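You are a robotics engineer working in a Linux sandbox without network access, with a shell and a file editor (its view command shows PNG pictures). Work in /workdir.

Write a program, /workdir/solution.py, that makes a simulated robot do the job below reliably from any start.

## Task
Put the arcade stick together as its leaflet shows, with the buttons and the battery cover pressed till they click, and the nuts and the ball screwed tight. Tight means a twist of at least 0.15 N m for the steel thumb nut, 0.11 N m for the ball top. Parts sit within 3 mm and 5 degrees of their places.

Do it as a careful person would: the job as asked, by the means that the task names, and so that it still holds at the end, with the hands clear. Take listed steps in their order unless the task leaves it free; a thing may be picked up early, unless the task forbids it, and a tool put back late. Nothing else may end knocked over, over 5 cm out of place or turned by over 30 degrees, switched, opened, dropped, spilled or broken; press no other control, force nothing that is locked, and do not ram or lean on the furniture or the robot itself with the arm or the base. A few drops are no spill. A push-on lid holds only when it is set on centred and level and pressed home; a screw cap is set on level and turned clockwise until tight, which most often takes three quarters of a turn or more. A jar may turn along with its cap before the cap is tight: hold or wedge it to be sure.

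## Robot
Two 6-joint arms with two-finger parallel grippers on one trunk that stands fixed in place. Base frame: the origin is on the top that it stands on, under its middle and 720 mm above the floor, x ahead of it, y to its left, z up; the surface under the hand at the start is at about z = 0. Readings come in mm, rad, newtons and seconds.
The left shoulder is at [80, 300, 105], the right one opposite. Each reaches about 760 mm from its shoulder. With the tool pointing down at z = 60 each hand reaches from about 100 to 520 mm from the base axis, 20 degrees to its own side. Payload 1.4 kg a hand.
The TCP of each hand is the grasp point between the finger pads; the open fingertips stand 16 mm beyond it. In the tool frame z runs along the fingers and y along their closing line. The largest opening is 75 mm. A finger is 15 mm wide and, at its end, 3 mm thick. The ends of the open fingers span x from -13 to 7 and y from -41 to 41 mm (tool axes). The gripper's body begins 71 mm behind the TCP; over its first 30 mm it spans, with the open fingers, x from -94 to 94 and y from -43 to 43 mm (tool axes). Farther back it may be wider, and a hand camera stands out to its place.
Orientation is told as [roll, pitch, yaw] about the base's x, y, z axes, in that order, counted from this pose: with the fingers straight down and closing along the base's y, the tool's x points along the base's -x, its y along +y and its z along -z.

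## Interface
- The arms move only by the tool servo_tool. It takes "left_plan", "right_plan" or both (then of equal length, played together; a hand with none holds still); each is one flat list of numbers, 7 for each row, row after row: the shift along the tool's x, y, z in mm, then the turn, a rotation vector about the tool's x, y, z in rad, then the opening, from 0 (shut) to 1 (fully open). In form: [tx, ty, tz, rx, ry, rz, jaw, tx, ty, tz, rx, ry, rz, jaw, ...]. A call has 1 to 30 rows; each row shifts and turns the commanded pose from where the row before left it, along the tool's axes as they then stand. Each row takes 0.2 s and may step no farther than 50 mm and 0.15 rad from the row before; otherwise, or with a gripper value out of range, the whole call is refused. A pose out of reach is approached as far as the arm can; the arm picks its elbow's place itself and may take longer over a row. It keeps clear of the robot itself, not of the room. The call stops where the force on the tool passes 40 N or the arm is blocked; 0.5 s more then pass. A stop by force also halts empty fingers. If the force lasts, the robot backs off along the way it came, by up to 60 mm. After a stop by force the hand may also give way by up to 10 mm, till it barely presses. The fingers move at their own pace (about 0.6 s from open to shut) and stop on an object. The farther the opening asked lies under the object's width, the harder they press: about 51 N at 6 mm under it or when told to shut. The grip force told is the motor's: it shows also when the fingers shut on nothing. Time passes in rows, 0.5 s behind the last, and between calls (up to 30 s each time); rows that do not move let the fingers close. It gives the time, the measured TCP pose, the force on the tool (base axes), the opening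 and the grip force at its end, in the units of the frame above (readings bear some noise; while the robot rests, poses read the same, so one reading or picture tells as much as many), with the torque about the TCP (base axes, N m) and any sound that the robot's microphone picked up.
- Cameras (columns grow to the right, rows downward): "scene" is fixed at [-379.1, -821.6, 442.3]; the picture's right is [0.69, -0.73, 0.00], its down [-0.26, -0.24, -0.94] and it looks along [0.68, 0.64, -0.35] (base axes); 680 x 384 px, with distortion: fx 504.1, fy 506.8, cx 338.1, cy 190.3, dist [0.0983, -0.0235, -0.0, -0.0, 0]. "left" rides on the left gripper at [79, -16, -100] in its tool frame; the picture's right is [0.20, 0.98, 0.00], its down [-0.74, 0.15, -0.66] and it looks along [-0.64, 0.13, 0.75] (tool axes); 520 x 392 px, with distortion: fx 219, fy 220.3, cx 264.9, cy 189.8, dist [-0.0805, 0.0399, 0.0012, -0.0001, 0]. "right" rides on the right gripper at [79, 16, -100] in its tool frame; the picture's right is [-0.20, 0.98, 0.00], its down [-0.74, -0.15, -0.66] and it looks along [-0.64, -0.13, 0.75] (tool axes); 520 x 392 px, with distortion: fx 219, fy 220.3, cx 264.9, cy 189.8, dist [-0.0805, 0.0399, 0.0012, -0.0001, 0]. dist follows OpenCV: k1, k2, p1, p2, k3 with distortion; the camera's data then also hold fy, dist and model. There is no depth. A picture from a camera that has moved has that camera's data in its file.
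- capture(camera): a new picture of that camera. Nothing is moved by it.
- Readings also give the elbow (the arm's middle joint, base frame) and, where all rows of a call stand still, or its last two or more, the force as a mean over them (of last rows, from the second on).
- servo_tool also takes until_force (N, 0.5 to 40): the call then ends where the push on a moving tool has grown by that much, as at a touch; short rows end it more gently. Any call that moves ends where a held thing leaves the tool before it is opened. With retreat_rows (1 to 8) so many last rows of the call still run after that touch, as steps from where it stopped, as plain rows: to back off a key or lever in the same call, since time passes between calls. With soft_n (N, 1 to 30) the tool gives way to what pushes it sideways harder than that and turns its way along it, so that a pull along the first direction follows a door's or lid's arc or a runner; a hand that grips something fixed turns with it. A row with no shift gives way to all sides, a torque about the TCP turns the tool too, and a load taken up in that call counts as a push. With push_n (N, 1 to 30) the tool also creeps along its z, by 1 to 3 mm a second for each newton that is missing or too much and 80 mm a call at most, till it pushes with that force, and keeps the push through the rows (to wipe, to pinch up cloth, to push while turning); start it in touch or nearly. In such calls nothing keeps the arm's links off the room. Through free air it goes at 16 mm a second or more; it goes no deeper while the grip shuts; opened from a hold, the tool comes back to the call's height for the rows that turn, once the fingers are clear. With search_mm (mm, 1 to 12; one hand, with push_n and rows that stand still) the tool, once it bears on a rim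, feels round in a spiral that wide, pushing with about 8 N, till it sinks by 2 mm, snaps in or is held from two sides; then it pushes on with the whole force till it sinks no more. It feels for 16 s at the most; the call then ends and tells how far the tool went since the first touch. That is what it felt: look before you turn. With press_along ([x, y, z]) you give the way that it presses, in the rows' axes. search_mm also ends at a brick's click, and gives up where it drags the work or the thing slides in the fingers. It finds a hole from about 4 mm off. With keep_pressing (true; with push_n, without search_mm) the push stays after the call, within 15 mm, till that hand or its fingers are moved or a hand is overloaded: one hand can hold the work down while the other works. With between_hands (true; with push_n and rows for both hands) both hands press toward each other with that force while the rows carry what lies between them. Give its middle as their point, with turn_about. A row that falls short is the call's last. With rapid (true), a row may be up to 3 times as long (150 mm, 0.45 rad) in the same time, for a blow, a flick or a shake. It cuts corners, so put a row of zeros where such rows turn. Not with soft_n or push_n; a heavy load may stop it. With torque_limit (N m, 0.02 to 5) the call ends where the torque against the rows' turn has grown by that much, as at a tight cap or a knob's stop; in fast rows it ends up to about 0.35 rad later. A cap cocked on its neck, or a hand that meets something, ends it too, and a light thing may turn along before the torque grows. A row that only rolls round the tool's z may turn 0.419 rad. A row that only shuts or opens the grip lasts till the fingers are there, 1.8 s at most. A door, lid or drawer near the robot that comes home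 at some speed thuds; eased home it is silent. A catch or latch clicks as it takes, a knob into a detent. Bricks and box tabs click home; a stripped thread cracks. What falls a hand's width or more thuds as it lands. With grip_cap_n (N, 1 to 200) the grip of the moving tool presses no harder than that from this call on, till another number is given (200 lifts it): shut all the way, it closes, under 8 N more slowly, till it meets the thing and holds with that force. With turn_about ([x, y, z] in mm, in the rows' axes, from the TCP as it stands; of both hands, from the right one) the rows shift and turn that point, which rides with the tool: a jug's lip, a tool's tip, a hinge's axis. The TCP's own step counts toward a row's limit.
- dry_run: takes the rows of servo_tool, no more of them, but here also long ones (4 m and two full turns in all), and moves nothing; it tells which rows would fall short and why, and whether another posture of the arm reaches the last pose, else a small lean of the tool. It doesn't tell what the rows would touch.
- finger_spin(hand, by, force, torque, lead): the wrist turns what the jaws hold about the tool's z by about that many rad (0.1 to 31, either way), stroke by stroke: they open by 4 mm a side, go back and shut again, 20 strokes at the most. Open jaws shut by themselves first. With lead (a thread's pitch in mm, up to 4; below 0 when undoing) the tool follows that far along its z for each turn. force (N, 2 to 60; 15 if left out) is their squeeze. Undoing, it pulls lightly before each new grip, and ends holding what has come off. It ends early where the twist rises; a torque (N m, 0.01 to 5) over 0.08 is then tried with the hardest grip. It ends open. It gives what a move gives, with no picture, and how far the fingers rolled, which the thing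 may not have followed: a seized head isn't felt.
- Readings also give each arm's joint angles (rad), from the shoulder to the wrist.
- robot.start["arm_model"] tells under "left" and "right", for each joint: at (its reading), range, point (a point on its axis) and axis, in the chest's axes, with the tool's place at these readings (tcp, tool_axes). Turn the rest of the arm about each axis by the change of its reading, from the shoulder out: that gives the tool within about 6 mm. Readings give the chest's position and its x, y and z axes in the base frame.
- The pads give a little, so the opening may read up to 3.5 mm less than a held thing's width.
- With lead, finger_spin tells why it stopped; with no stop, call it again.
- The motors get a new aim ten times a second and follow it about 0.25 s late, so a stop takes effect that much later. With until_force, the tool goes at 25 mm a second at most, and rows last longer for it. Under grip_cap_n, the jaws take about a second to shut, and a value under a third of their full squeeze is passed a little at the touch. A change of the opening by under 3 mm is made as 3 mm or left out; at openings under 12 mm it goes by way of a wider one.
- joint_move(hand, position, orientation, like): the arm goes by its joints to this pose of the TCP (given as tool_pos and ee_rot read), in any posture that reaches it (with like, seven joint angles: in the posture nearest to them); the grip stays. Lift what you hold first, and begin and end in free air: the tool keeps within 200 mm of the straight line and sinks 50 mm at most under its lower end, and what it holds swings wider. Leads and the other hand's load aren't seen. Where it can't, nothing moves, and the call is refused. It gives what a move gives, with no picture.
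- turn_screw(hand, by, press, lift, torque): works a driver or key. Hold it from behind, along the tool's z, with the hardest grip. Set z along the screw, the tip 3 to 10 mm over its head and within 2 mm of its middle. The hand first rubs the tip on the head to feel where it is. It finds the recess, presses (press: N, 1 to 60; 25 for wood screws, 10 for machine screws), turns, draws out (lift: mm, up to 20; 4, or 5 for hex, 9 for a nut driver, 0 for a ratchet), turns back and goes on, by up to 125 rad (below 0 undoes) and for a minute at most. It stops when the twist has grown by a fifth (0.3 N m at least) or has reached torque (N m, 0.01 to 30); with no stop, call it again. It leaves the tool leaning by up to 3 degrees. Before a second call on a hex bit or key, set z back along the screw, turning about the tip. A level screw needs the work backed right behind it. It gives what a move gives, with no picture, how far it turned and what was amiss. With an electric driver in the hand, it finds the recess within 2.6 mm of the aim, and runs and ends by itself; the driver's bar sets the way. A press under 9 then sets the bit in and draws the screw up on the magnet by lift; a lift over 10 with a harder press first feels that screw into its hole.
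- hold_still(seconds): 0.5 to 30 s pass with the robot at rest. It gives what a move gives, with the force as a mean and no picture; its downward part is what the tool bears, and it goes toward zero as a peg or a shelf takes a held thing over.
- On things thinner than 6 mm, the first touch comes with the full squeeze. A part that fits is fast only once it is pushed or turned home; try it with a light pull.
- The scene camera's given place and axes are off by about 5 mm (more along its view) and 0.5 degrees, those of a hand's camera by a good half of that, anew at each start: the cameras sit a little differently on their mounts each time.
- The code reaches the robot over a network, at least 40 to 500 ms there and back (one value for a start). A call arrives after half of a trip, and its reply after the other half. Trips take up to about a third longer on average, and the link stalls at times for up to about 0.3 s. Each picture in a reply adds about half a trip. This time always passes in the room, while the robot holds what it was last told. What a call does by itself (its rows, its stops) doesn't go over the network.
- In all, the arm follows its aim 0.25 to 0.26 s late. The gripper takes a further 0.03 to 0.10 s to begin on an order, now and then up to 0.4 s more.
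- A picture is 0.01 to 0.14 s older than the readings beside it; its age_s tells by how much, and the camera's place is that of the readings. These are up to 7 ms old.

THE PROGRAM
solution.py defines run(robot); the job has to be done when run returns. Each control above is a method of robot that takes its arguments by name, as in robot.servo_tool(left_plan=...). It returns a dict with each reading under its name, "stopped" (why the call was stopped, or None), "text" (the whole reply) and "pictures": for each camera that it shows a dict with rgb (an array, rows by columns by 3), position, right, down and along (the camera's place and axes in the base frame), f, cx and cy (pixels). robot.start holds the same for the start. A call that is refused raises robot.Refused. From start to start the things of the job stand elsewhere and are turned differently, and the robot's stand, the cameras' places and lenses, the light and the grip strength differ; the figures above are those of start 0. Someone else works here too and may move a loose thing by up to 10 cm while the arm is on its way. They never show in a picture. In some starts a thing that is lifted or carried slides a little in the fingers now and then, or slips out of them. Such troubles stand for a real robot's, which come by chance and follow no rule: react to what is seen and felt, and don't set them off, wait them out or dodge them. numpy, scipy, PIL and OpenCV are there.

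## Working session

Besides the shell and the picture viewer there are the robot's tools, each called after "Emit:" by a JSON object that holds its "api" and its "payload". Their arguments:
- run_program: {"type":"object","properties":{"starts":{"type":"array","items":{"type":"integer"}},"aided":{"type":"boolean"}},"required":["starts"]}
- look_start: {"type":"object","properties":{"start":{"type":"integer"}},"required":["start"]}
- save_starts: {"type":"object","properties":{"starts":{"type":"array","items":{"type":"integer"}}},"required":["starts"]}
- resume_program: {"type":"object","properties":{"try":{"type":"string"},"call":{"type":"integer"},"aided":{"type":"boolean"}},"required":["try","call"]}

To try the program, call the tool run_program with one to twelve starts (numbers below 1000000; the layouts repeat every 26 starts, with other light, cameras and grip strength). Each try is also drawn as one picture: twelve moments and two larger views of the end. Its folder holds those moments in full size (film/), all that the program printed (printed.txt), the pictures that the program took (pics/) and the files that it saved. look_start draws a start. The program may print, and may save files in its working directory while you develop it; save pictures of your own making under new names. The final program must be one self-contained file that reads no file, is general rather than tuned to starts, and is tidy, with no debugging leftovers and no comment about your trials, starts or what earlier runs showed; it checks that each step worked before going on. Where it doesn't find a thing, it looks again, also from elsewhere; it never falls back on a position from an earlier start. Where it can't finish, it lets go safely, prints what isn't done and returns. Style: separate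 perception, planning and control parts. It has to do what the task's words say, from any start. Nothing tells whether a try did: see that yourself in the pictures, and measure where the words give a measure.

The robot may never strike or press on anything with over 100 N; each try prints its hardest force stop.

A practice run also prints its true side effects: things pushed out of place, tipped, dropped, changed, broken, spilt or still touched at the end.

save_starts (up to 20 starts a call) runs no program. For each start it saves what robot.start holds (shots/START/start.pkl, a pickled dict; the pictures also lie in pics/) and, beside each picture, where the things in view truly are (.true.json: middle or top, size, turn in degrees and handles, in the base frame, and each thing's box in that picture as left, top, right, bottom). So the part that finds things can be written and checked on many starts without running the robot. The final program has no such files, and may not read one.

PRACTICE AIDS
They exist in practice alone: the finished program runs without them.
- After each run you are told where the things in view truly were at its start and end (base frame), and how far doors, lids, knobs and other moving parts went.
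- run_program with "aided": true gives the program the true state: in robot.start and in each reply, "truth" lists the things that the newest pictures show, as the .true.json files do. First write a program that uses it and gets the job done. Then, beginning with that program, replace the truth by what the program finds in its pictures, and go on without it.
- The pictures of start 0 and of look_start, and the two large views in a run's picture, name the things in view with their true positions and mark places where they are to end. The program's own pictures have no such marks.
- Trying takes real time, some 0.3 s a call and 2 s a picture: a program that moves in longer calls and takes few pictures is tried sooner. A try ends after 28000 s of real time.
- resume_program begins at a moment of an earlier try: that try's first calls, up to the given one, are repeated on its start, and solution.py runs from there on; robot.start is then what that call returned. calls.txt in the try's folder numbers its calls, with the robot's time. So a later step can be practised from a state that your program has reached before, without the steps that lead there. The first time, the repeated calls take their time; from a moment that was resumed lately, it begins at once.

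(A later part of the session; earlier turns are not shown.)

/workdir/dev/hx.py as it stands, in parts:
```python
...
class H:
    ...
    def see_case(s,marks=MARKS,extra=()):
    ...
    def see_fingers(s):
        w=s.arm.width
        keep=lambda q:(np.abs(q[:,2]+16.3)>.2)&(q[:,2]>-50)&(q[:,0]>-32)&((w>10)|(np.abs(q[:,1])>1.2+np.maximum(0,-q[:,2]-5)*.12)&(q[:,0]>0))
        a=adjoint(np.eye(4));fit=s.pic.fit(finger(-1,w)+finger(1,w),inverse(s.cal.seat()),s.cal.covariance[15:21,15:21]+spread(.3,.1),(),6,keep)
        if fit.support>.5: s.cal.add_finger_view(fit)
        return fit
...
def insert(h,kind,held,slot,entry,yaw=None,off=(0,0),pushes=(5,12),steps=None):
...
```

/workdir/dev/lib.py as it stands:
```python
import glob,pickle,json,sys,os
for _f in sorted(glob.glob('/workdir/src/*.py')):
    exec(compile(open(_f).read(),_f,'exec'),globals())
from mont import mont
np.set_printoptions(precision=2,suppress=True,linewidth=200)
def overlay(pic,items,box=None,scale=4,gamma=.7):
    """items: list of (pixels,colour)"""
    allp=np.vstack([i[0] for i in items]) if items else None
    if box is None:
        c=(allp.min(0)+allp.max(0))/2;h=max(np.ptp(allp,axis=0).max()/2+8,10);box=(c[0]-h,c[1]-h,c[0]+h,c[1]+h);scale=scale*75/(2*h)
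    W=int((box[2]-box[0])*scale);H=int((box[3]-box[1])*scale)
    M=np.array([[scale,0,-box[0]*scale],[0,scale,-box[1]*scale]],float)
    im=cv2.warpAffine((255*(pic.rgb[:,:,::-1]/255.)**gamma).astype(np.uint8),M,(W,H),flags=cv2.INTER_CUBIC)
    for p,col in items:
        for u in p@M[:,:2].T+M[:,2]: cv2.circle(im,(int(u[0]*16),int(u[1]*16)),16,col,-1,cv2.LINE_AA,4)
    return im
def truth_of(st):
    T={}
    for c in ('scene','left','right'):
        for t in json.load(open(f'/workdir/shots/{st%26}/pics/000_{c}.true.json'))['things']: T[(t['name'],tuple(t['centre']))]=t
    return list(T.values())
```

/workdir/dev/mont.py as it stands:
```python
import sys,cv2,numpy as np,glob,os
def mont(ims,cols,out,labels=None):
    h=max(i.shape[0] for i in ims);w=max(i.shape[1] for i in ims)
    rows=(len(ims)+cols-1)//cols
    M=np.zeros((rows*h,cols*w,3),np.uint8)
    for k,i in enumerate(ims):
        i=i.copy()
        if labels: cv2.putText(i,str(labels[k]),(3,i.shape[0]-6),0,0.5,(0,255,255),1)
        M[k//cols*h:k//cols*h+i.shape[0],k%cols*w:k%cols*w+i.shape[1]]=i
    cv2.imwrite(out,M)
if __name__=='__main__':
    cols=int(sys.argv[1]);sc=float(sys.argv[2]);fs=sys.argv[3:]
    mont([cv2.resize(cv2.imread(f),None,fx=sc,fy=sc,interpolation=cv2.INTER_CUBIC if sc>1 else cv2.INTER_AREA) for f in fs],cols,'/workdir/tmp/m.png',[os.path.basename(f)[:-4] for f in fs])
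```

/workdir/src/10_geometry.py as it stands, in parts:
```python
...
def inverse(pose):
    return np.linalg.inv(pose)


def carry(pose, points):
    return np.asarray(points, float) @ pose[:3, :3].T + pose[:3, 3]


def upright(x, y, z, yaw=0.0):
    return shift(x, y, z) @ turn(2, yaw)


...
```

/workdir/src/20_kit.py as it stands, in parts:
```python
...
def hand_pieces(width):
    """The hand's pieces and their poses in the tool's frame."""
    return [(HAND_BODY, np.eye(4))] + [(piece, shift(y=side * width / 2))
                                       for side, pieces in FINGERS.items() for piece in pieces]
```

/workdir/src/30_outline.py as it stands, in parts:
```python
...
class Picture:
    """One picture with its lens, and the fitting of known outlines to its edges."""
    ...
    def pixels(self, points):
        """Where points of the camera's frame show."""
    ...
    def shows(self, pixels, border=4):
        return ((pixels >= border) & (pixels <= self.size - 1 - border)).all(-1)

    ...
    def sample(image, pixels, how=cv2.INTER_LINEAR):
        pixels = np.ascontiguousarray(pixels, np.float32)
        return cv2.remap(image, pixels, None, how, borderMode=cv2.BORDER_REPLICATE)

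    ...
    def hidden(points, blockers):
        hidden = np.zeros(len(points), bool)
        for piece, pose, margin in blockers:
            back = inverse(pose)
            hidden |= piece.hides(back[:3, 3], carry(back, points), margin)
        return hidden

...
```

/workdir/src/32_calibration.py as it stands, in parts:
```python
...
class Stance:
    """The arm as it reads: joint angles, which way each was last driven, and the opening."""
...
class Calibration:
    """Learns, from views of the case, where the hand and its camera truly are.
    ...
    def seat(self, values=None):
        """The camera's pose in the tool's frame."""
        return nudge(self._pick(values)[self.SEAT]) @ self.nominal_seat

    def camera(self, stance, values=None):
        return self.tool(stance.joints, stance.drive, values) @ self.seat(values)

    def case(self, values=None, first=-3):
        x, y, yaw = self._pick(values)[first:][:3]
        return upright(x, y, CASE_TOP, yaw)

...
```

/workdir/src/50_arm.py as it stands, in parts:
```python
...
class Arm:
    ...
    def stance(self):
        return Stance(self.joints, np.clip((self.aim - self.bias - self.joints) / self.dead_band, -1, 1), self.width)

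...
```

Emit:
{"api": "run_program", "payload": {"starts": [1,2,6,10,12,13,14,17,20,23,24,25], "aided": true}}

```text
start 1: the program ran to its end; ended at 52 s after 37 calls; force stops 0; side effects: none; picture: runs/026_start1/film.png
truly, at the start (base frame, mm): arcade stick case middle [298.0, -205.0, 32.0], turned -92.0 degrees; joystick unit middle [438.0, -155.0, 38.0], turned 0.0 degrees; shaft sleeve middle [325.0, -33.0, 17.0], turned -103.0 degrees; dust washer middle [144.0, -14.0, 6.0], turned -67.0 degrees; battery pack middle [116.0, -416.0, 17.0], turned -75.0 degrees; battery cover middle [164.0, -283.0, 7.0], turned -82.0 degrees; white arcade button middle [197.0, -517.0, 14.0], turned -61.0 degrees; white arcade button middle [337.0, -528.0, 14.0], turned -105.0 degrees; red arcade button middle [285.0, -394.0, 14.0], turned -76.0 degrees; yellow arcade button middle [337.0, -447.0, 14.0], turned -88.0 degrees; green arcade button middle [352.0, -382.0, 14.0], turned -90.0 degrees; blue arcade button middle [222.0, -437.0, 14.0], turned -116.0 degrees; orange arcade button middle [430.0, -356.0, 14.0], turned -60.0 degrees; purple arcade button middle [389.0, -436.0, 14.0], turned -93.0 degrees; steel thumb nut middle [303.0, 33.0, 5.0], turned -127.0 degrees; steel thumb nut middle [425.0, 43.0, 5.0], turned -82.0 degrees
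truly, at the end (base frame, mm): arcade stick case middle [298.0, -205.0, 32.0], turned -92.0 degrees; joystick unit middle [438.0, -155.0, 38.0], turned 0.0 degrees; shaft sleeve middle [325.0, -33.0, 17.0], turned -103.0 degrees; dust washer middle [144.0, -14.0, 6.0], turned -67.0 degrees; battery pack middle [116.0, -416.0, 17.0], turned -75.0 degrees; battery cover middle [164.0, -283.0, 7.0], turned -82.0 degrees; white arcade button middle [337.0, -528.0, 14.0], turned -105.0 degrees; red arcade button middle [285.0, -394.0, 14.0], turned -76.0 degrees; yellow arcade button middle [337.0, -447.0, 14.0], turned -88.0 degrees; green arcade button middle [352.0, -382.0, 14.0], turned -90.0 degrees; blue arcade button middle [222.0, -437.0, 14.0], turned -116.0 degrees; orange arcade button middle [430.0, -356.0, 14.0], turned -60.0 degrees; purple arcade button middle [389.0, -436.0, 14.0], turned -93.0 degrees; steel thumb nut middle [303.0, 33.0, 5.0], turned -127.0 degrees; steel thumb nut middle [425.0, 43.0, 5.0], turned -82.0 degrees; ball top middle [412.0, -24.0, 16.0], turned -93.0 degrees
8 8

start 2: the program ran to its end; ended at 54 s after 37 calls; force stops 0; side effects: none; picture: runs/026_start2/film.png
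truly, at the start (base frame, mm): arcade stick case middle [292.0, -161.0, 32.0], turned -97.0 degrees; joystick unit middle [475.0, -178.0, 38.0], turned -7.0 degrees; shaft sleeve middle [466.0, -29.0, 17.0], turned -113.0 degrees; dust washer middle [263.0, 84.0, 6.0], turned -95.0 degrees; battery pack middle [254.0, -441.0, 17.0], turned -112.0 degrees; white arcade button middle [366.0, -478.0, 14.0], turned -90.0 degrees; white arcade button middle [475.0, -480.0, 14.0], turned -87.0 degrees; red arcade button middle [264.0, -355.0, 14.0], turned -112.0 degrees; yellow arcade button middle [393.0, -408.0, 14.0], turned -68.0 degrees; green arcade button middle [374.0, -343.0, 14.0], turned -74.0 degrees; blue arcade button middle [318.0, -416.0, 14.0], turned -82.0 degrees; orange arcade button middle [467.0, -292.0, 14.0], turned -121.0 degrees; purple arcade button middle [454.0, -390.0, 14.0], turned -95.0 degrees; steel thumb nut middle [355.0, 103.0, 5.0], turned -93.0 degrees; steel thumb nut middle [424.0, 61.0, 5.0], turned -65.0 degrees; ball top middle [499.0, 28.0, 16.0], turned -87.0 degrees
truly, at the end (base frame, mm): arcade stick case middle [292.0, -161.0, 32.0], turned -97.0 degrees; joystick unit middle [475.0, -178.0, 38.0], turned -7.0 degrees; shaft sleeve middle [466.0, -29.0, 17.0], turned -113.0 degrees; dust washer middle [263.0, 84.0, 6.0], turned -95.0 degrees; battery pack middle [254.0, -441.0, 17.0], turned -112.0 degrees; battery cover middle [138.0, -239.0, 7.0], turned -103.0 degrees; white arcade button middle [366.0, -478.0, 14.0], turned -90.0 degrees; white arcade button middle [475.0, -480.0, 14.0], turned -87.0 degrees; yellow arcade button middle [393.0, -408.0, 14.0], turned -68.0 degrees; green arcade button middle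 [374.0, -343.0, 14.0], turned -74.0 degrees; blue arcade button middle [318.0, -416.0, 14.0], turned -82.0 degrees; orange arcade button middle [467.0, -292.0, 14.0], turned -121.0 degrees; purple arcade button middle [454.0, -390.0, 14.0], turned -95.0 degrees; steel thumb nut middle [355.0, 103.0, 5.0], turned -93.0 degrees; steel thumb nut middle [424.0, 61.0, 5.0], turned -65.0 degrees; ball top middle [499.0, 28.0, 16.0], turned -87.0 degrees
8 8

start 6: the program ran to its end; ended at 48 s after 37 calls; force stops 0; side effects: none; picture: runs/026_start6/film.png
truly, at the start (base frame, mm): arcade stick case middle [239.0, -211.0, 32.0], turned -91.0 degrees; joystick unit middle [412.0, -201.0, 38.0], turned -7.0 degrees; shaft sleeve middle [404.0, -86.0, 17.0], turned -97.0 degrees; battery pack middle [137.0, -497.0, 17.0], turned -68.0 degrees; battery cover middle [196.0, -407.0, 7.0], turned -100.0 degrees; white arcade button middle [250.0, -515.0, 14.0], turned -104.0 degrees; white arcade button middle [421.0, -479.0, 14.0], turned -101.0 degrees; red arcade button middle [292.0, -394.0, 14.0], turned -95.0 degrees; yellow arcade button middle [357.0, -460.0, 14.0], turned -83.0 degrees; green arcade button middle [447.0, -319.0, 14.0], turned -96.0 degrees; blue arcade button middle [358.0, -388.0, 14.0], turned -111.0 degrees; orange arcade button middle [424.0, -372.0, 14.0], turned -83.0 degrees; purple arcade button middle [474.0, -458.0, 14.0], turned -101.0 degrees; steel thumb nut middle [267.0, 84.0, 5.0], turned -112.0 degrees; steel thumb nut middle [415.0, 55.0, 5.0], turned -72.0 degrees; ball top middle [393.0, -32.0, 16.0], turned -86.0 degrees
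truly, at the end (base frame, mm): arcade stick case middle [239.0, -211.0, 32.0], turned -91.0 degrees; joystick unit middle [412.0, -201.0, 38.0], turned -7.0 degrees; shaft sleeve middle [404.0, -86.0, 17.0], turned -97.0 degrees; battery pack middle [137.0, -497.0, 17.0], turned -68.0 degrees; battery cover middle [196.0, -407.0, 7.0], turned -100.0 degrees; white arcade button middle [250.0, -515.0, 14.0], turned -104.0 degrees; white arcade button middle [421.0, -479.0, 14.0], turned -101.0 degrees; red arcade button middle [292.0, -394.0, 14.0], turned -95.0 degrees; yellow arcade button middle [357.0, -460.0, 14.0], turned -83.0 degrees; green arcade button middle [447.0, -319.0, 14.0], turned -96.0 degrees; blue arcade button middle [358.0, -388.0, 14.0], turned -111.0 degrees; orange arcade button middle [424.0, -372.0, 14.0], turned -83.0 degrees; purple arcade button middle [474.0, -458.0, 14.0], turned -101.0 degrees; steel thumb nut middle [267.0, 84.0, 5.0], turned -112.0 degrees; steel thumb nut middle [415.0, 55.0, 5.0], turned -72.0 degrees; ball top middle [393.0, -32.0, 16.0], turned -86.0 degrees
8 8

start 10: the program ran to its end; ended at 50 s after 37 calls; force stops 0; side effects: none; picture: runs/026_start10/film.png
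truly, at the start (base frame, mm): arcade stick case middle [336.0, -203.0, 32.0], turned -91.0 degrees; joystick unit middle [472.0, -136.0, 38.0], turned 3.0 degrees; shaft sleeve middle [333.0, -11.0, 17.0], turned -64.0 degrees; dust washer middle [196.0, -34.0, 6.0], turned -60.0 degrees; battery pack middle [243.0, -500.0, 17.0], turned -100.0 degrees; battery cover middle [179.0, -365.0, 7.0], turned -74.0 degrees; white arcade button middle [331.0, -518.0, 14.0], turned -94.0 degrees; white arcade button middle [535.0, -456.0, 14.0], turned -72.0 degrees; red arcade button middle [342.0, -378.0, 14.0], turned -80.0 degrees; yellow arcade button middle [394.0, -464.0, 14.0], turned -88.0 degrees; green arcade button middle [409.0, -391.0, 14.0], turned -97.0 degrees; blue arcade button middle [309.0, -452.0, 14.0], turned -85.0 degrees; orange arcade button middle [499.0, -297.0, 14.0], turned -87.0 degrees; purple arcade button middle [495.0, -388.0, 14.0], turned -97.0 degrees; steel thumb nut middle [408.0, -11.0, 5.0], turned -101.0 degrees; steel thumb nut middle [362.0, 31.0, 5.0], turned -78.0 degrees
truly, at the end (base frame, mm): arcade stick case middle [336.0, -203.0, 32.0], turned -91.0 degrees; joystick unit middle [472.0, -136.0, 38.0], turned 3.0 degrees; shaft sleeve middle [333.0, -11.0, 17.0], turned -64.0 degrees; dust washer middle [196.0, -34.0, 6.0], turned -60.0 degrees; battery pack middle [243.0, -500.0, 17.0], turned -100.0 degrees; battery cover middle [179.0, -365.0, 7.0], turned -74.0 degrees; white arcade button middle [331.0, -518.0, 14.0], turned -94.0 degrees; white arcade button middle [535.0, -456.0, 14.0], turned -72.0 degrees; red arcade button middle [342.0, -378.0, 14.0], turned -80.0 degrees; yellow arcade button middle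 [394.0, -464.0, 14.0], turned -88.0 degrees; green arcade button middle [409.0, -391.0, 14.0], turned -97.0 degrees; purple arcade button middle [495.0, -388.0, 14.0], turned -97.0 degrees; steel thumb nut middle [408.0, -11.0, 5.0], turned -101.0 degrees; steel thumb nut middle [362.0, 31.0, 5.0], turned -78.0 degrees; ball top middle [456.0, 12.0, 16.0], turned -85.0 degrees; switchboard base middle [353.0, 350.0, 37.0], turned -90.0 degrees
8 8

start 12: the program ran to its end; ended at 46 s after 37 calls; force stops 0; side effects: none; picture: runs/026_start12/film.png
truly, at the start (base frame, mm): arcade stick case middle [275.0, -202.0, 32.0], turned -95.0 degrees; joystick unit middle [418.0, -188.0, 38.0], turned -2.0 degrees; shaft sleeve middle [421.0, -104.0, 17.0], turned -81.0 degrees; dust washer middle [234.0, -14.0, 6.0], turned -105.0 degrees; battery pack middle [125.0, -371.0, 17.0], turned -103.0 degrees; battery cover middle [207.0, -424.0, 7.0], turned -82.0 degrees; white arcade button middle [367.0, -405.0, 14.0], turned -100.0 degrees; white arcade button middle [358.0, -536.0, 14.0], turned -95.0 degrees; red arcade button middle [269.0, -392.0, 14.0], turned -70.0 degrees; yellow arcade button middle [350.0, -463.0, 14.0], turned -87.0 degrees; green arcade button middle [438.0, -306.0, 14.0], turned -102.0 degrees; blue arcade button middle [264.0, -492.0, 14.0], turned -99.0 degrees; orange arcade button middle [449.0, -387.0, 14.0], turned -85.0 degrees; purple arcade button middle [496.0, -460.0, 14.0], turned -70.0 degrees; steel thumb nut middle [289.0, 31.0, 5.0], turned -100.0 degrees; steel thumb nut middle [354.0, 6.0, 5.0], turned -119.0 degrees
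truly, at the end (base frame, mm): arcade stick case middle [275.0, -202.0, 32.0], turned -95.0 degrees; joystick unit middle [418.0, -188.0, 38.0], turned -2.0 degrees; shaft sleeve middle [421.0, -104.0, 17.0], turned -81.0 degrees; dust washer middle [234.0, -14.0, 6.0], turned -105.0 degrees; battery pack middle [125.0, -371.0, 17.0], turned -103.0 degrees; battery cover middle [207.0, -424.0, 7.0], turned -82.0 degrees; white arcade button middle [367.0, -405.0, 14.0], turned -100.0 degrees; white arcade button middle [358.0, -536.0, 14.0], turned -95.0 degrees; red arcade button middle [269.0, -392.0, 14.0], turned -70.0 degrees; yellow arcade button middle [350.0, -463.0, 14.0], turned -87.0 degrees; green arcade button middle [438.0, -306.0, 14.0], turned -102.0 degrees; blue arcade button middle [264.0, -492.0, 14.0], turned -99.0 degrees; orange arcade button middle [449.0, -387.0, 14.0], turned -85.0 degrees; purple arcade button middle [496.0, -460.0, 14.0], turned -70.0 degrees; steel thumb nut middle [289.0, 31.0, 5.0], turned -100.0 degrees; steel thumb nut middle [354.0, 6.0, 5.0], turned -119.0 degrees
8 8

start 13: the program ran to its end; ended at 46 s after 37 calls; force stops 0; side effects: none; picture: runs/026_start13/film.png
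truly, at the start (base frame, mm): arcade stick case middle [335.0, -155.0, 32.0], turned -90.0 degrees; joystick unit middle [486.0, -133.0, 38.0], turned 3.0 degrees; shaft sleeve middle [496.0, -13.0, 17.0], turned -75.0 degrees; dust washer middle [195.0, 40.0, 6.0], turned -115.0 degrees; battery pack middle [248.0, -454.0, 17.0], turned -109.0 degrees; battery cover middle [182.0, -280.0, 7.0], turned -116.0 degrees; white arcade button middle [274.0, -352.0, 14.0], turned -103.0 degrees; white arcade button middle [303.0, -429.0, 14.0], turned -80.0 degrees; red arcade button middle [332.0, -341.0, 14.0], turned -68.0 degrees; yellow arcade button middle [410.0, -405.0, 14.0], turned -95.0 degrees; green arcade button middle [490.0, -231.0, 14.0], turned -70.0 degrees; blue arcade button middle [399.0, -345.0, 14.0], turned -71.0 degrees; orange arcade button middle [475.0, -327.0, 14.0], turned -88.0 degrees; purple arcade button middle [485.0, -404.0, 14.0], turned -99.0 degrees; steel thumb nut middle [390.0, 101.0, 5.0], turned -109.0 degrees; ball top middle [480.0, 43.0, 16.0], turned -91.0 degrees
truly, at the end (base frame, mm): arcade stick case middle [335.0, -155.0, 32.0], turned -90.0 degrees; joystick unit middle [486.0, -133.0, 38.0], turned 3.0 degrees; shaft sleeve middle [496.0, -13.0, 17.0], turned -75.0 degrees; dust washer middle [195.0, 40.0, 6.0], turned -115.0 degrees; battery pack middle [248.0, -454.0, 17.0], turned -109.0 degrees; battery cover middle [182.0, -280.0, 7.0], turned -116.0 degrees; white arcade button middle [274.0, -352.0, 14.0], turned -103.0 degrees; white arcade button middle [303.0, -429.0, 14.0], turned -80.0 degrees; red arcade button middle [332.0, -341.0, 14.0], turned -68.0 degrees; yellow arcade button middle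 [410.0, -405.0, 14.0], turned -95.0 degrees; green arcade button middle [490.0, -231.0, 14.0], turned -70.0 degrees; blue arcade button middle [399.0, -345.0, 14.0], turned -71.0 degrees; orange arcade button middle [475.0, -327.0, 14.0], turned -88.0 degrees; purple arcade button middle [485.0, -404.0, 14.0], turned -99.0 degrees; steel thumb nut middle [390.0, 101.0, 5.0], turned -109.0 degrees; ball top middle [480.0, 43.0, 16.0], turned -91.0 degrees
8 8

start 14: the program crashed; ended at 0 s after 1 calls; force stops 0; side effects: none; picture: runs/026_start14/film.png
truly, at the start (base frame, mm): arcade stick case middle [297.0, -214.0, 32.0], turned -88.0 degrees; joystick unit middle [433.0, -137.0, 38.0], turned 2.0 degrees; shaft sleeve middle [264.0, -7.0, 17.0], turned -85.0 degrees; dust washer middle [157.0, -72.0, 6.0], turned -95.0 degrees; battery pack middle [172.0, -520.0, 17.0], turned -84.0 degrees; battery cover middle [132.0, -384.0, 7.0], turned -63.0 degrees; white arcade button middle [403.0, -465.0, 14.0], turned -109.0 degrees; white arcade button middle [382.0, -522.0, 14.0], turned -94.0 degrees; red arcade button middle [289.0, -403.0, 14.0], turned -98.0 degrees; yellow arcade button middle [337.0, -462.0, 14.0], turned -92.0 degrees; green arcade button middle [349.0, -403.0, 14.0], turned -95.0 degrees; blue arcade button middle [246.0, -461.0, 14.0], turned -65.0 degrees; orange arcade button middle [416.0, -401.0, 14.0], turned -86.0 degrees; purple arcade button middle [489.0, -456.0, 14.0], turned -92.0 degrees; steel thumb nut middle [164.0, 0.0, 5.0], turned -104.0 degrees; steel thumb nut middle [308.0, 83.0, 5.0], turned -74.0 degrees
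truly, at the end (base frame, mm): arcade stick case middle [297.0, -214.0, 32.0], turned -88.0 degrees; joystick unit middle [433.0, -137.0, 38.0], turned 2.0 degrees; shaft sleeve middle [264.0, -7.0, 17.0], turned -85.0 degrees; dust washer middle [157.0, -72.0, 6.0], turned -95.0 degrees; battery pack middle [172.0, -520.0, 17.0], turned -84.0 degrees; battery cover middle [132.0, -384.0, 7.0], turned -63.0 degrees; white arcade button middle [403.0, -465.0, 14.0], turned -109.0 degrees; white arcade button middle [382.0, -522.0, 14.0], turned -94.0 degrees; red arcade button middle [289.0, -403.0, 14.0], turned -98.0 degrees; yellow arcade button middle [337.0, -462.0, 14.0], turned -92.0 degrees; green arcade button middle [349.0, -403.0, 14.0], turned -95.0 degrees; blue arcade button middle [246.0, -461.0, 14.0], turned -65.0 degrees; orange arcade button middle [416.0, -401.0, 14.0], turned -86.0 degrees; purple arcade button middle [489.0, -456.0, 14.0], turned -92.0 degrees; steel thumb nut middle [164.0, 0.0, 5.0], turned -104.0 degrees; steel thumb nut middle [308.0, 83.0, 5.0], turned -74.0 degrees
Traceback (most recent call last):
  File "solution.py", line 9, in run
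    h.go(hand(p[0],p[1],p[2]+60,0,10),hand(280,-350,180,0,10))
    ~~~~^^^^^^^^^^^^^^^^^^^^^^^^^^^^^^^^^^^^^^^^^^^^^^^^^^^^^^
  File "/workdir/dev/hx.py", line 21, in go
    st=s.arm.move(q,**k)
  File "/workdir/src/50_arm.py", line 66, in move
    stopped = self.send(aims[1:], opening, **options)
  File "/workdir/src/50_arm.py", line 36, in send
    self._take(self.robot.servo_tool(right_plan=rows.round(6).ravel().tolist(), **options))
               ~~~~~~~~~~~~~~~~~~~~~^^^^^^^^^^^^^^^^^^^^^^^^^^^^^^^^^^^^^^^^^^^^^^^^^^^^^^
Refused: 1.001333 is not a number from 0 to 1

start 17: the program ran to its end; ended at 46 s after 37 calls; force stops 0; side effects: none; picture: runs/026_start17/film.png
truly, at the start (base frame, mm): arcade stick case middle [261.0, -202.0, 32.0], turned -94.0 degrees; joystick unit middle [434.0, -184.0, 38.0], turned 3.0 degrees; shaft sleeve middle [204.0, -22.0, 17.0], turned -62.0 degrees; dust washer middle [111.0, -40.0, 6.0], turned -93.0 degrees; battery cover middle [200.0, -413.0, 7.0], turned -111.0 degrees; white arcade button middle [307.0, -517.0, 14.0], turned -116.0 degrees; white arcade button middle [406.0, -534.0, 14.0], turned -104.0 degrees; red arcade button middle [282.0, -392.0, 14.0], turned -119.0 degrees; yellow arcade button middle [342.0, -450.0, 14.0], turned -92.0 degrees; green arcade button middle [359.0, -381.0, 14.0], turned -76.0 degrees; blue arcade button middle [228.0, -495.0, 14.0], turned -110.0 degrees; orange arcade button middle [416.0, -376.0, 14.0], turned -85.0 degrees; purple arcade button middle [401.0, -456.0, 14.0], turned -86.0 degrees; steel thumb nut middle [399.0, -87.0, 5.0], turned -69.0 degrees; steel thumb nut middle [275.0, 91.0, 5.0], turned -89.0 degrees; ball top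 middle [412.0, 8.0, 16.0], turned -70.0 degrees
truly, at the end (base frame, mm): arcade stick case middle [261.0, -202.0, 32.0], turned -94.0 degrees; joystick unit middle [434.0, -184.0, 38.0], turned 3.0 degrees; shaft sleeve middle [204.0, -22.0, 17.0], turned -62.0 degrees; dust washer middle [111.0, -40.0, 6.0], turned -93.0 degrees; battery pack middle [120.0, -419.0, 17.0], turned -123.0 degrees; battery cover middle [200.0, -413.0, 7.0], turned -111.0 degrees; white arcade button middle [307.0, -517.0, 14.0], turned -116.0 degrees; white arcade button middle [406.0, -534.0, 14.0], turned -104.0 degrees; red arcade button middle [282.0, -392.0, 14.0], turned -119.0 degrees; yellow arcade button middle [342.0, -450.0, 14.0], turned -92.0 degrees; green arcade button middle [359.0, -381.0, 14.0], turned -76.0 degrees; blue arcade button middle [228.0, -495.0, 14.0], turned -110.0 degrees; orange arcade button middle [416.0, -376.0, 14.0], turned -85.0 degrees; purple arcade button middle [401.0, -456.0, 14.0], turned -86.0 degrees; steel thumb nut middle [399.0, -87.0, 5.0], turned -69.0 degrees; steel thumb nut middle [275.0, 91.0, 5.0], turned -89.0 degrees
8 8

start 20: the program ran to its end; ended at 45 s after 37 calls; force stops 0; side effects: none; picture: runs/026_start20/film.png
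truly, at the start (base frame, mm): arcade stick case middle [243.0, -205.0, 32.0], turned -92.0 degrees; joystick unit middle [389.0, -185.0, 38.0], turned -10.0 degrees; shaft sleeve middle [311.0, -10.0, 17.0], turned -79.0 degrees; battery pack middle [133.0, -448.0, 17.0], turned -78.0 degrees; battery cover middle [215.0, -429.0, 7.0], turned -90.0 degrees; white arcade button middle [298.0, -517.0, 14.0], turned -70.0 degrees; white arcade button middle [399.0, -525.0, 14.0], turned -73.0 degrees; red arcade button middle [293.0, -393.0, 14.0], turned -103.0 degrees; yellow arcade button middle [409.0, -333.0, 14.0], turned -56.0 degrees; green arcade button middle [357.0, -401.0, 14.0], turned -99.0 degrees; blue arcade button middle [344.0, -461.0, 14.0], turned -68.0 degrees; orange arcade button middle [428.0, -399.0, 14.0], turned -94.0 degrees; purple arcade button middle [413.0, -455.0, 14.0], turned -90.0 degrees; steel thumb nut middle [413.0, -11.0, 5.0], turned -122.0 degrees; ball top middle [413.0, -75.0, 16.0], turned -117.0 degrees; cover plate middle [408.0, 350.0, 7.0], turned -90.0 degrees
truly, at the end (base frame, mm): arcade stick case middle [243.0, -205.0, 32.0], turned -92.0 degrees; joystick unit middle [389.0, -185.0, 38.0], turned -10.0 degrees; shaft sleeve middle [311.0, -10.0, 17.0], turned -79.0 degrees; battery pack middle [133.0, -448.0, 17.0], turned -78.0 degrees; battery cover middle [215.0, -429.0, 7.0], turned -90.0 degrees; white arcade button middle [298.0, -517.0, 14.0], turned -70.0 degrees; white arcade button middle [399.0, -525.0, 14.0], turned -73.0 degrees; red arcade button middle [293.0, -393.0, 14.0], turned -103.0 degrees; yellow arcade button middle [409.0, -333.0, 14.0], turned -56.0 degrees; green arcade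 button middle [357.0, -401.0, 14.0], turned -99.0 degrees; blue arcade button middle [344.0, -461.0, 14.0], turned -68.0 degrees; orange arcade button middle [428.0, -399.0, 14.0], turned -94.0 degrees; purple arcade button middle [413.0, -455.0, 14.0], turned -90.0 degrees; steel thumb nut middle [413.0, -11.0, 5.0], turned -122.0 degrees; ball top middle [413.0, -75.0, 16.0], turned -117.0 degrees; cover plate middle [408.0, 350.0, 7.0], turned -90.0 degrees
8 8

start 23: the program ran to its end; ended at 46 s after 37 calls; force stops 0; side effects: none; picture: runs/026_start23/film.png
truly, at the start (base frame, mm): arcade stick case middle [248.0, -191.0, 32.0], turned -92.0 degrees; joystick unit middle [392.0, -172.0, 38.0], turned 2.0 degrees; shaft sleeve middle [272.0, -13.0, 17.0], turned -91.0 degrees; dust washer middle [223.0, -15.0, 6.0], turned -90.0 degrees; battery cover middle [219.0, -456.0, 7.0], turned -90.0 degrees; white arcade button middle [342.0, -520.0, 14.0], turned -75.0 degrees; red arcade button middle [405.0, -306.0, 14.0], turned -112.0 degrees; yellow arcade button middle [355.0, -449.0, 14.0], turned -87.0 degrees; blue arcade button middle [328.0, -386.0, 14.0], turned -103.0 degrees; orange arcade button middle [392.0, -368.0, 14.0], turned -88.0 degrees; purple arcade button middle [447.0, -394.0, 14.0], turned -83.0 degrees; steel thumb nut middle [215.0, 38.0, 5.0], turned -102.0 degrees; steel thumb nut middle [308.0, 30.0, 5.0], turned -83.0 degrees; ball top middle [401.0, -28.0, 16.0], turned -109.0 degrees; cover plate middle [408.0, 350.0, 7.0], turned -90.0 degrees; switchboard base middle [303.0, 350.0, 37.0], turned -90.0 degrees
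truly, at the end (base frame, mm): arcade stick case middle [248.0, -191.0, 32.0], turned -92.0 degrees; joystick unit middle [392.0, -172.0, 38.0], turned 2.0 degrees; shaft sleeve middle [272.0, -13.0, 17.0], turned -91.0 degrees; dust washer middle [223.0, -15.0, 6.0], turned -90.0 degrees; battery cover middle [219.0, -456.0, 7.0], turned -90.0 degrees; white arcade button middle [342.0, -520.0, 14.0], turned -75.0 degrees; red arcade button middle [405.0, -306.0, 14.0], turned -112.0 degrees; yellow arcade button middle [355.0, -449.0, 14.0], turned -87.0 degrees; blue arcade button middle [328.0, -386.0, 14.0], turned -103.0 degrees; orange arcade button middle [392.0, -368.0, 14.0], turned -88.0 degrees; purple arcade button middle [447.0, -394.0, 14.0], turned -83.0 degrees; steel thumb nut middle [215.0, 38.0, 5.0], turned -102.0 degrees; steel thumb nut middle [308.0, 30.0, 5.0], turned -83.0 degrees; ball top middle [401.0, -28.0, 16.0], turned -109.0 degrees; cover plate middle [408.0, 350.0, 7.0], turned -90.0 degrees; switchboard base middle [303.0, 350.0, 37.0], turned -90.0 degrees
8 8

start 24: the program ran to its end; ended at 48 s after 37 calls; force stops 0; side effects: none; picture: runs/026_start24/film.png
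truly, at the start (base frame, mm): arcade stick case middle [336.0, -145.0, 32.0], turned -93.0 degrees; joystick unit middle [481.0, -113.0, 38.0], turned 0.0 degrees; shaft sleeve middle [494.0, 6.0, 17.0], turned -106.0 degrees; dust washer middle [198.0, 10.0, 6.0], turned -64.0 degrees; battery pack middle [191.0, -464.0, 17.0], turned -101.0 degrees; battery cover middle [274.0, -386.0, 7.0], turned -86.0 degrees; white arcade button middle [278.0, -479.0, 14.0], turned -79.0 degrees; white arcade button middle [330.0, -490.0, 14.0], turned -91.0 degrees; red arcade button middle [343.0, -335.0, 14.0], turned -95.0 degrees; yellow arcade button middle [402.0, -397.0, 14.0], turned -82.0 degrees; green arcade button middle [473.0, -232.0, 14.0], turned -120.0 degrees; blue arcade button middle [329.0, -406.0, 14.0], turned -91.0 degrees; orange arcade button middle [482.0, -323.0, 14.0], turned -64.0 degrees; purple arcade button middle [500.0, -407.0, 14.0], turned -94.0 degrees; steel thumb nut middle [221.0, 107.0, 5.0], turned -68.0 degrees; ball top middle [449.0, 67.0, 16.0], turned -60.0 degrees
truly, at the end (base frame, mm): arcade stick case middle [336.0, -145.0, 32.0], turned -93.0 degrees; joystick unit middle [481.0, -113.0, 38.0], turned 0.0 degrees; shaft sleeve middle [494.0, 6.0, 17.0], turned -106.0 degrees; dust washer middle [198.0, 10.0, 6.0], turned -64.0 degrees; battery pack middle [191.0, -464.0, 17.0], turned -101.0 degrees; battery cover middle [274.0, -386.0, 7.0], turned -86.0 degrees; white arcade button middle [278.0, -479.0, 14.0], turned -79.0 degrees; white arcade button middle [330.0, -490.0, 14.0], turned -91.0 degrees; red arcade button middle [343.0, -335.0, 14.0], turned -95.0 degrees; yellow arcade button middle [402.0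, -397.0, 14.0], turned -82.0 degrees; green arcade button middle [473.0, -232.0, 14.0], turned -120.0 degrees; blue arcade button middle [329.0, -406.0, 14.0], turned -91.0 degrees; orange arcade button middle [482.0, -323.0, 14.0], turned -64.0 degrees; purple arcade button middle [500.0, -407.0, 14.0], turned -94.0 degrees; steel thumb nut middle [221.0, 107.0, 5.0], turned -68.0 degrees; ball top middle [449.0, 67.0, 16.0], turned -60.0 degrees
8 8

start 25: the program ran to its end; ended at 47 s after 37 calls; force stops 0; side effects: none; picture: runs/026_start25/film.png
truly, at the start (base frame, mm): arcade stick case middle [267.0, -204.0, 32.0], turned -93.0 degrees; joystick unit middle [428.0, -206.0, 38.0], turned 1.0 degrees; shaft sleeve middle [273.0, -14.0, 17.0], turned -89.0 degrees; dust washer middle [211.0, 2.0, 6.0], turned -104.0 degrees; battery pack middle [227.0, -509.0, 17.0], turned -80.0 degrees; battery cover middle [219.0, -393.0, 7.0], turned -77.0 degrees; white arcade button middle [294.0, -521.0, 14.0], turned -81.0 degrees; white arcade button middle [346.0, -530.0, 14.0], turned -89.0 degrees; red arcade button middle [291.0, -389.0, 14.0], turned -100.0 degrees; yellow arcade button middle [334.0, -463.0, 14.0], turned -90.0 degrees; green arcade button middle [356.0, -390.0, 14.0], turned -91.0 degrees; blue arcade button middle [280.0, -452.0, 14.0], turned -87.0 degrees; orange arcade button middle [444.0, -376.0, 14.0], turned -82.0 degrees; purple arcade button middle [430.0, -433.0, 14.0], turned -89.0 degrees; steel thumb nut middle [255.0, 71.0, 5.0], turned -128.0 degrees; steel thumb nut middle [448.0, 43.0, 5.0], turned -63.0 degrees
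truly, at the end (base frame, mm): arcade stick case middle [267.0, -204.0, 32.0], turned -93.0 degrees; joystick unit middle [428.0, -206.0, 38.0], turned 1.0 degrees; shaft sleeve middle [273.0, -14.0, 17.0], turned -89.0 degrees; dust washer middle [211.0, 2.0, 6.0], turned -104.0 degrees; battery cover middle [219.0, -393.0, 7.0], turned -77.0 degrees; white arcade button middle [294.0, -521.0, 14.0], turned -81.0 degrees; white arcade button middle [346.0, -530.0, 14.0], turned -89.0 degrees; red arcade button middle [291.0, -389.0, 14.0], turned -100.0 degrees; yellow arcade button middle [334.0, -463.0, 14.0], turned -90.0 degrees; green arcade button middle [356.0, -390.0, 14.0], turned -91.0 degrees; blue arcade button middle [280.0, -452.0, 14.0], turned -87.0 degrees; orange arcade button middle [444.0, -376.0, 14.0], turned -82.0 degrees; purple arcade button middle [430.0, -433.0, 14.0], turned -89.0 degrees; steel thumb nut middle [255.0, 71.0, 5.0], turned -128.0 degrees; steel thumb nut middle [448.0, 43.0, 5.0], turned -63.0 degrees; ball top middle [430.0, -85.0, 16.0], turned -123.0 degrees
8 8
```

```bash
cd /workdir
python - <<'E'
import sys;sys.path.insert(0,'dev')
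from lib import *
L=pickle.load(open('runs/026_start24/log2.pkl','rb'))
ims=[(255*(l['data']['rgb'][:300,:,::-1]/255.)**.8).astype(np.uint8) for l in L[:12]]
mont(ims,3,'tmp/m.png',list(range(12)))
E
```

```text
(no output)
```

View /workdir/tmp/m.png

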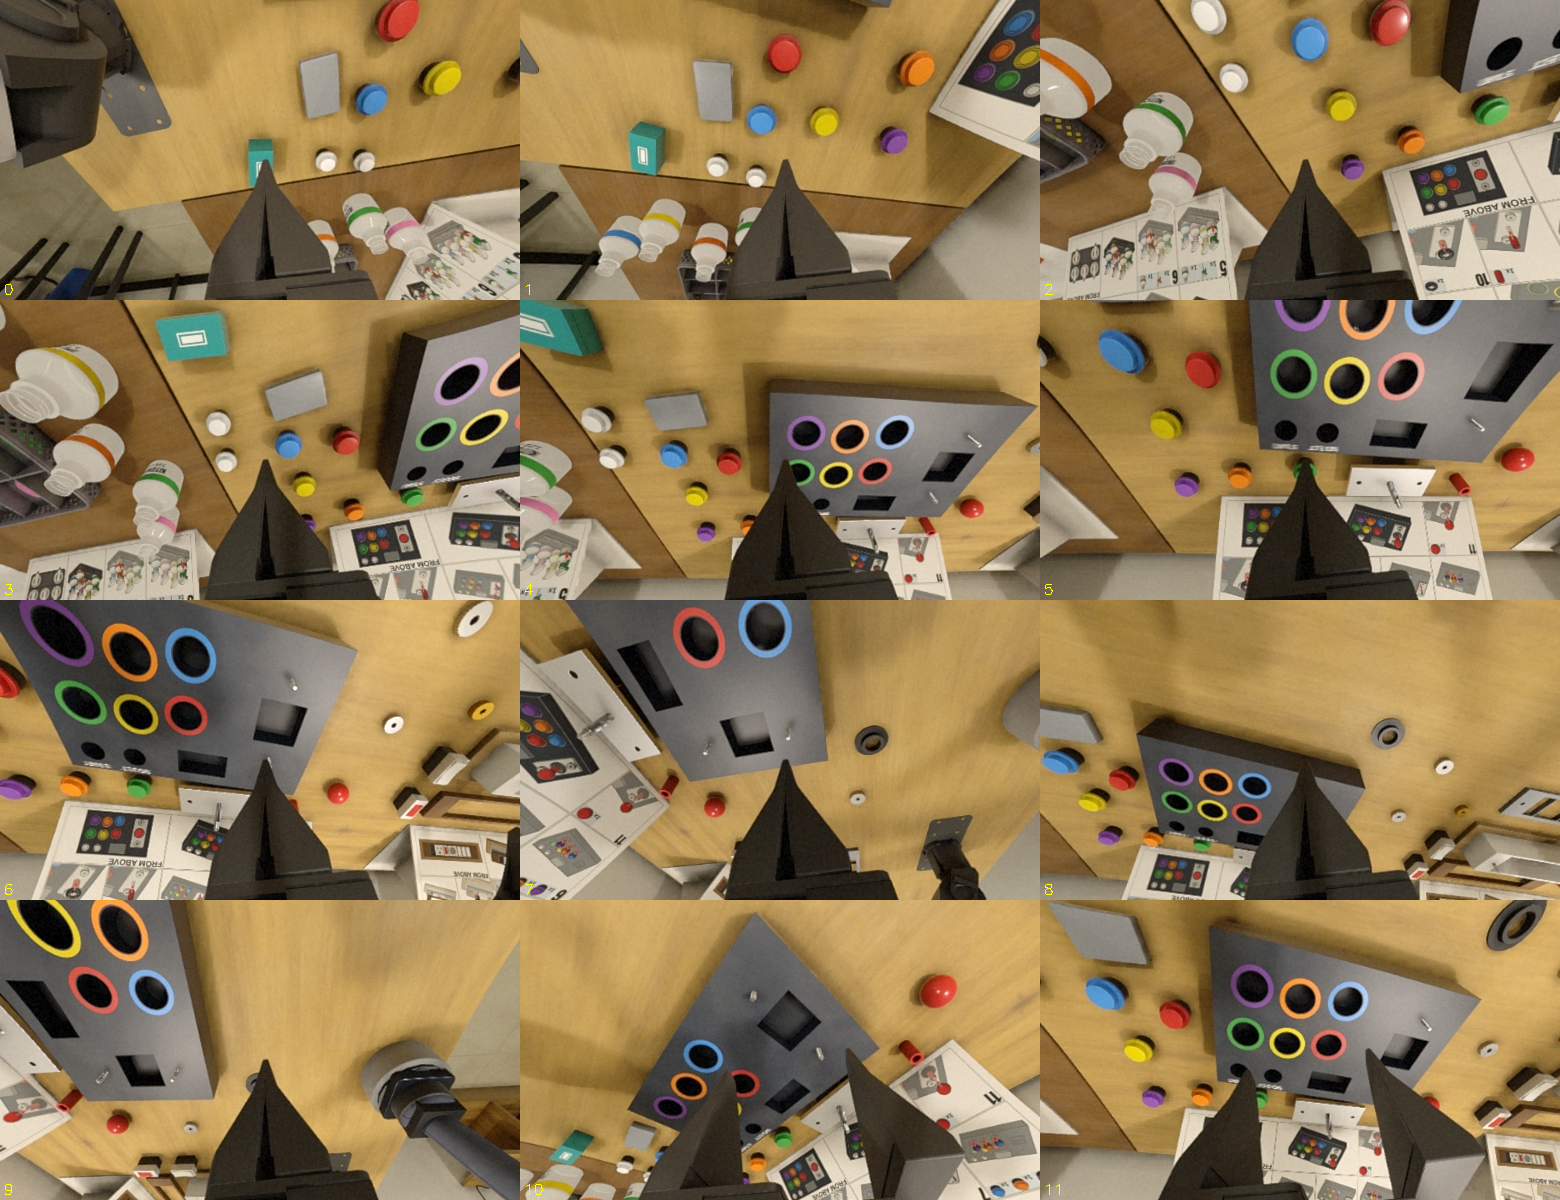

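```bash
cd /workdir; cat > dev/sv.py <<'E'
"""survey datasets"""
from hx import *
STARTS=(1,2,6,10,12,13,17,20,23,24,25)
KINDS={**{f'{c} arcade button':k for c,k in BUTTONS.items()},'battery pack':BATTERY,'battery cover':COVER,'joystick unit':JOYSTICK,'steel thumb nut':NUT,'shaft sleeve':SLEEVE,'dust washer':WASHER,'ball top':BALL}
class FakeArm: pass
def load(s,run='026'):
    L=pickle.load(open(f'/workdir/runs/{run}_start{s}/log2.pkl','rb'));f=f'/workdir/tmp/sv_{run}_{s}.pkl'
    h=H.__new__(H);h.arm=FakeArm();h.cal=Calibration(L[0]['seat'])
    if os.path.exists(f): h.cal.__dict__=pickle.load(open(f,'rb'))
    else:
        for k in [4]+list(range(10,18))+[3,5,6,7,8,9,2]:
            l=L[k];h.pic=Picture(l['data']);h.arm.stance=Stance(**l['stance']);h.arm.width=h.arm.stance.width;h.see_case();h.see_fingers()
        pickle.dump(h.cal.__dict__,open(f,'wb'))
    T={(t['name'],tuple(t['centre'])):t for t in truth_of(s)}
    for l in L:
        for t in l['truth']: T[(t['name'],tuple(t['centre']))]=t
    c=[t for t in T.values() if 'case' in t['name']][0]
    M=h.cal.case()@inverse(upright(*c['centre'][:2],46,c['yaw']*DEG))
    truth=[(KINDS[t['name']],M@upright(*t['centre'][:2],0,t['yaw']*DEG)) for t in T.values() if t['name'] in KINDS]
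    return L,h.cal,truth
E
cat > dev/t9.py <<'E'
from sv import *
import collections
S=collections.defaultdict(list)
for s in STARTS:
    L,cal,truth=load(s);print(s,len(cal.views),len(truth),end=' | ')
    for l in L:
        pic=Picture(l['data']);st=Stance(**l['stance']);cam=cal.camera(st);back=inverse(cam)
        bl=[(p,inverse(cal.seat())@T,6) for p,T in hand_pieces(st.width)]+[(CASE_BODY,back@cal.case(),4)]
        for k,P in truth:
            pts={'thumb nut':[(7,0,9),(-7,0,9),(0,7,9),(0,-7,9)],'dust washer':[(17,0,3),(-17,0,3),(0,17,3),(0,-17,3)],'shaft sleeve':[(0,0,17)],'ball top':[(0,0,15),(7,0,15),(0,7,15)],'joystick unit':[(15,30,28),(-15,30,28),(15,-30,28),(-15,-30,28)],'battery pack':[(20,9,32),(-20,-9,32),(20,-9,32)]}.get(k.name,[(4,0,k.height),(-4,0,k.height),(0,4,k.height)])
            for name,q in ((k.name,pts),('wood',[(k.radius+6,0,0),(-k.radius-6,0,0),(0,k.radius+6,0),(0,-k.radius-6,0)] if k in(NUT,WASHER,BALL) else None)):
                if q is None: continue
                X=carry(back@P,q);px=pic.pixels(X)
                if not pic.shows(px).all() or pic.hidden(X,bl).any() or np.linalg.norm(X,axis=1).max()>450 or X[:,2].min()<30: continue
                c=np.median(pic.sample(pic.image,px[None])[0],0);S[name].append([s,*cv2.cvtColor(c[None,None]/255,cv2.COLOR_RGB2HSV)[0,0],*c])
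print()
for n,v in S.items():
    v=np.array(v);h=(v[:,1]+40)%360-40
    print('%-14s'%n,len(v),'H',np.percentile(h,[2,15,50,85,98]).round(),'S',np.percentile(v[:,2],[2,15,50,85,98]),'V',np.percentile(v[:,3],[2,15,50,85,98]))
for s in STARTS:
    print(s,*[f"{n}: {np.median([r[1:4] for r in S[n] if r[0]==s],0)}" for n in ('wood','white button','yellow button','orange button')])
E
time python dev/t9.py
```

```text
1 15 16 | 2 14 16 | 6 14 16 | 10 15 15 | 12 14 15 | 13 14 16 | 17 14 16 | 20 14 16 | 23 14 16 | 24 14 16 | 25 14 16 | 
battery pack   30 H [167. 169. 171. 177. 177.] S [0.59 0.64 0.7  0.74 0.77] V [0.39 0.42 0.46 0.5  0.56]
battery cover  61 H [ 1. 28. 40. 54. 77.] S [0.01 0.04 0.1  0.17 0.21] V [0.24 0.3  0.41 0.48 0.56]
white button   126 H [29. 33. 38. 44. 51.] S [0.08 0.09 0.14 0.18 0.2 ] V [0.57 0.69 0.77 0.88 0.94]
red button     109 H [3. 4. 5. 6. 7.] S [0.81 0.84 0.86 0.88 0.9 ] V [0.48 0.54 0.64 0.72 0.8 ]
yellow button  93 H [49. 50. 51. 52. 53.] S [0.87 0.93 0.96 0.99 0.99] V [0.49 0.62 0.7  0.8  0.88]
green button   118 H [106. 110. 113. 117. 120.] S [0.59 0.62 0.66 0.7  0.72] V [0.3  0.36 0.46 0.55 0.63]
blue button    98 H [208. 209. 210. 211. 213.] S [0.59 0.64 0.68 0.73 0.75] V [0.45 0.55 0.65 0.71 0.79]
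orange button  101 H [24. 25. 26. 27. 28.] S [0.84 0.89 0.92 0.94 0.96] V [0.53 0.61 0.72 0.88 0.94]
purple button  95 H [277. 279. 285. 290. 298.] S [0.41 0.49 0.56 0.6  0.63] V [0.31 0.4  0.48 0.53 0.59]
joystick unit  62 H [26. 32. 37. 41. 54.] S [0.05 0.12 0.17 0.22 0.24] V [0.44 0.46 0.58 0.74 0.99]
shaft sleeve   89 H [2. 4. 5. 6. 7.] S [0.59 0.9  0.94 0.96 0.98] V [0.19 0.28 0.39 0.49 0.77]
thumb nut      130 H [17. 32. 36. 40. 44.] S [0.04 0.11 0.18 0.25 0.33] V [0.34 0.43 0.52 0.71 1.  ]
wood           172 H [20. 27. 36. 39. 43.] S [0.57 0.6  0.65 0.75 0.81] V [0.32 0.42 0.51 0.62 0.7 ]
ball top       66 H [3. 3. 4. 5. 5.] S [0.79 0.85 0.89 0.9  0.92] V [0.41 0.5  0.6  0.73 0.84]
dust washer    28 H [-4. 17. 32. 38. 43.] S [0.05 0.11 0.23 0.32 0.4 ] V [0.08 0.11 0.16 0.21 0.39]
1 wood: [35.83  0.67  0.58] white button: [33.96  0.18  0.82] yellow button: [49.44  0.99  0.75] orange button: [25.79  0.94  0.76]
2 wood: [37.2   0.64  0.44] white button: [32.81  0.08  0.71] yellow button: [51.38  0.96  0.66] orange button: [25.56  0.91  0.61]
6 wood: [36.88  0.67  0.43] white button: [36.79  0.15  0.69] yellow button: [50.55  0.98  0.64] orange button: [26.16  0.94  0.66]
10 wood: [39.1   0.61  0.46] white button: [49.77  0.1   0.68] yellow button: [52.81  0.96  0.63] orange button: [26.6   0.92  0.64]
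12 wood: [38.67  0.67  0.46] white button: [41.06  0.13  0.73] yellow button: [50.97  0.96  0.68] orange button: [25.87  0.93  0.68]
13 wood: [34.82  0.71  0.44] white button: [39.53  0.16  0.81] yellow button: [50.83  0.96  0.76] orange button: [26.49  0.92  0.69]
17 wood: [36.34  0.7   0.57] white button: [44.49  0.13  0.74] yellow button: [51.69  0.97  0.7 ] orange button: [26.81  0.92  0.75]
20 wood: [35.88  0.66  0.56] white button: [37.05  0.18  0.87] yellow button: [49.59  0.95  0.7 ] orange button: [26.12  0.93  0.82]
23 wood: [34.49  0.62  0.62] white button: [32.47  0.19  0.88] yellow button: [49.37  0.98  0.81] orange button: [26.09  0.93  0.84]
24 wood: [36.61  0.61  0.67] white button: [37.69  0.13  0.91] yellow button: [51.27  0.97  0.83] orange button: [28.03  0.92  0.9 ]
25 wood: [36.17  0.62  0.47] white button: [31.83  0.08  0.79] yellow button: [51.47  0.95  0.72] orange button: [26.09  0.92  0.71]
real	1m2.824s
user	0m56.105s
sys	0m0.623s
```

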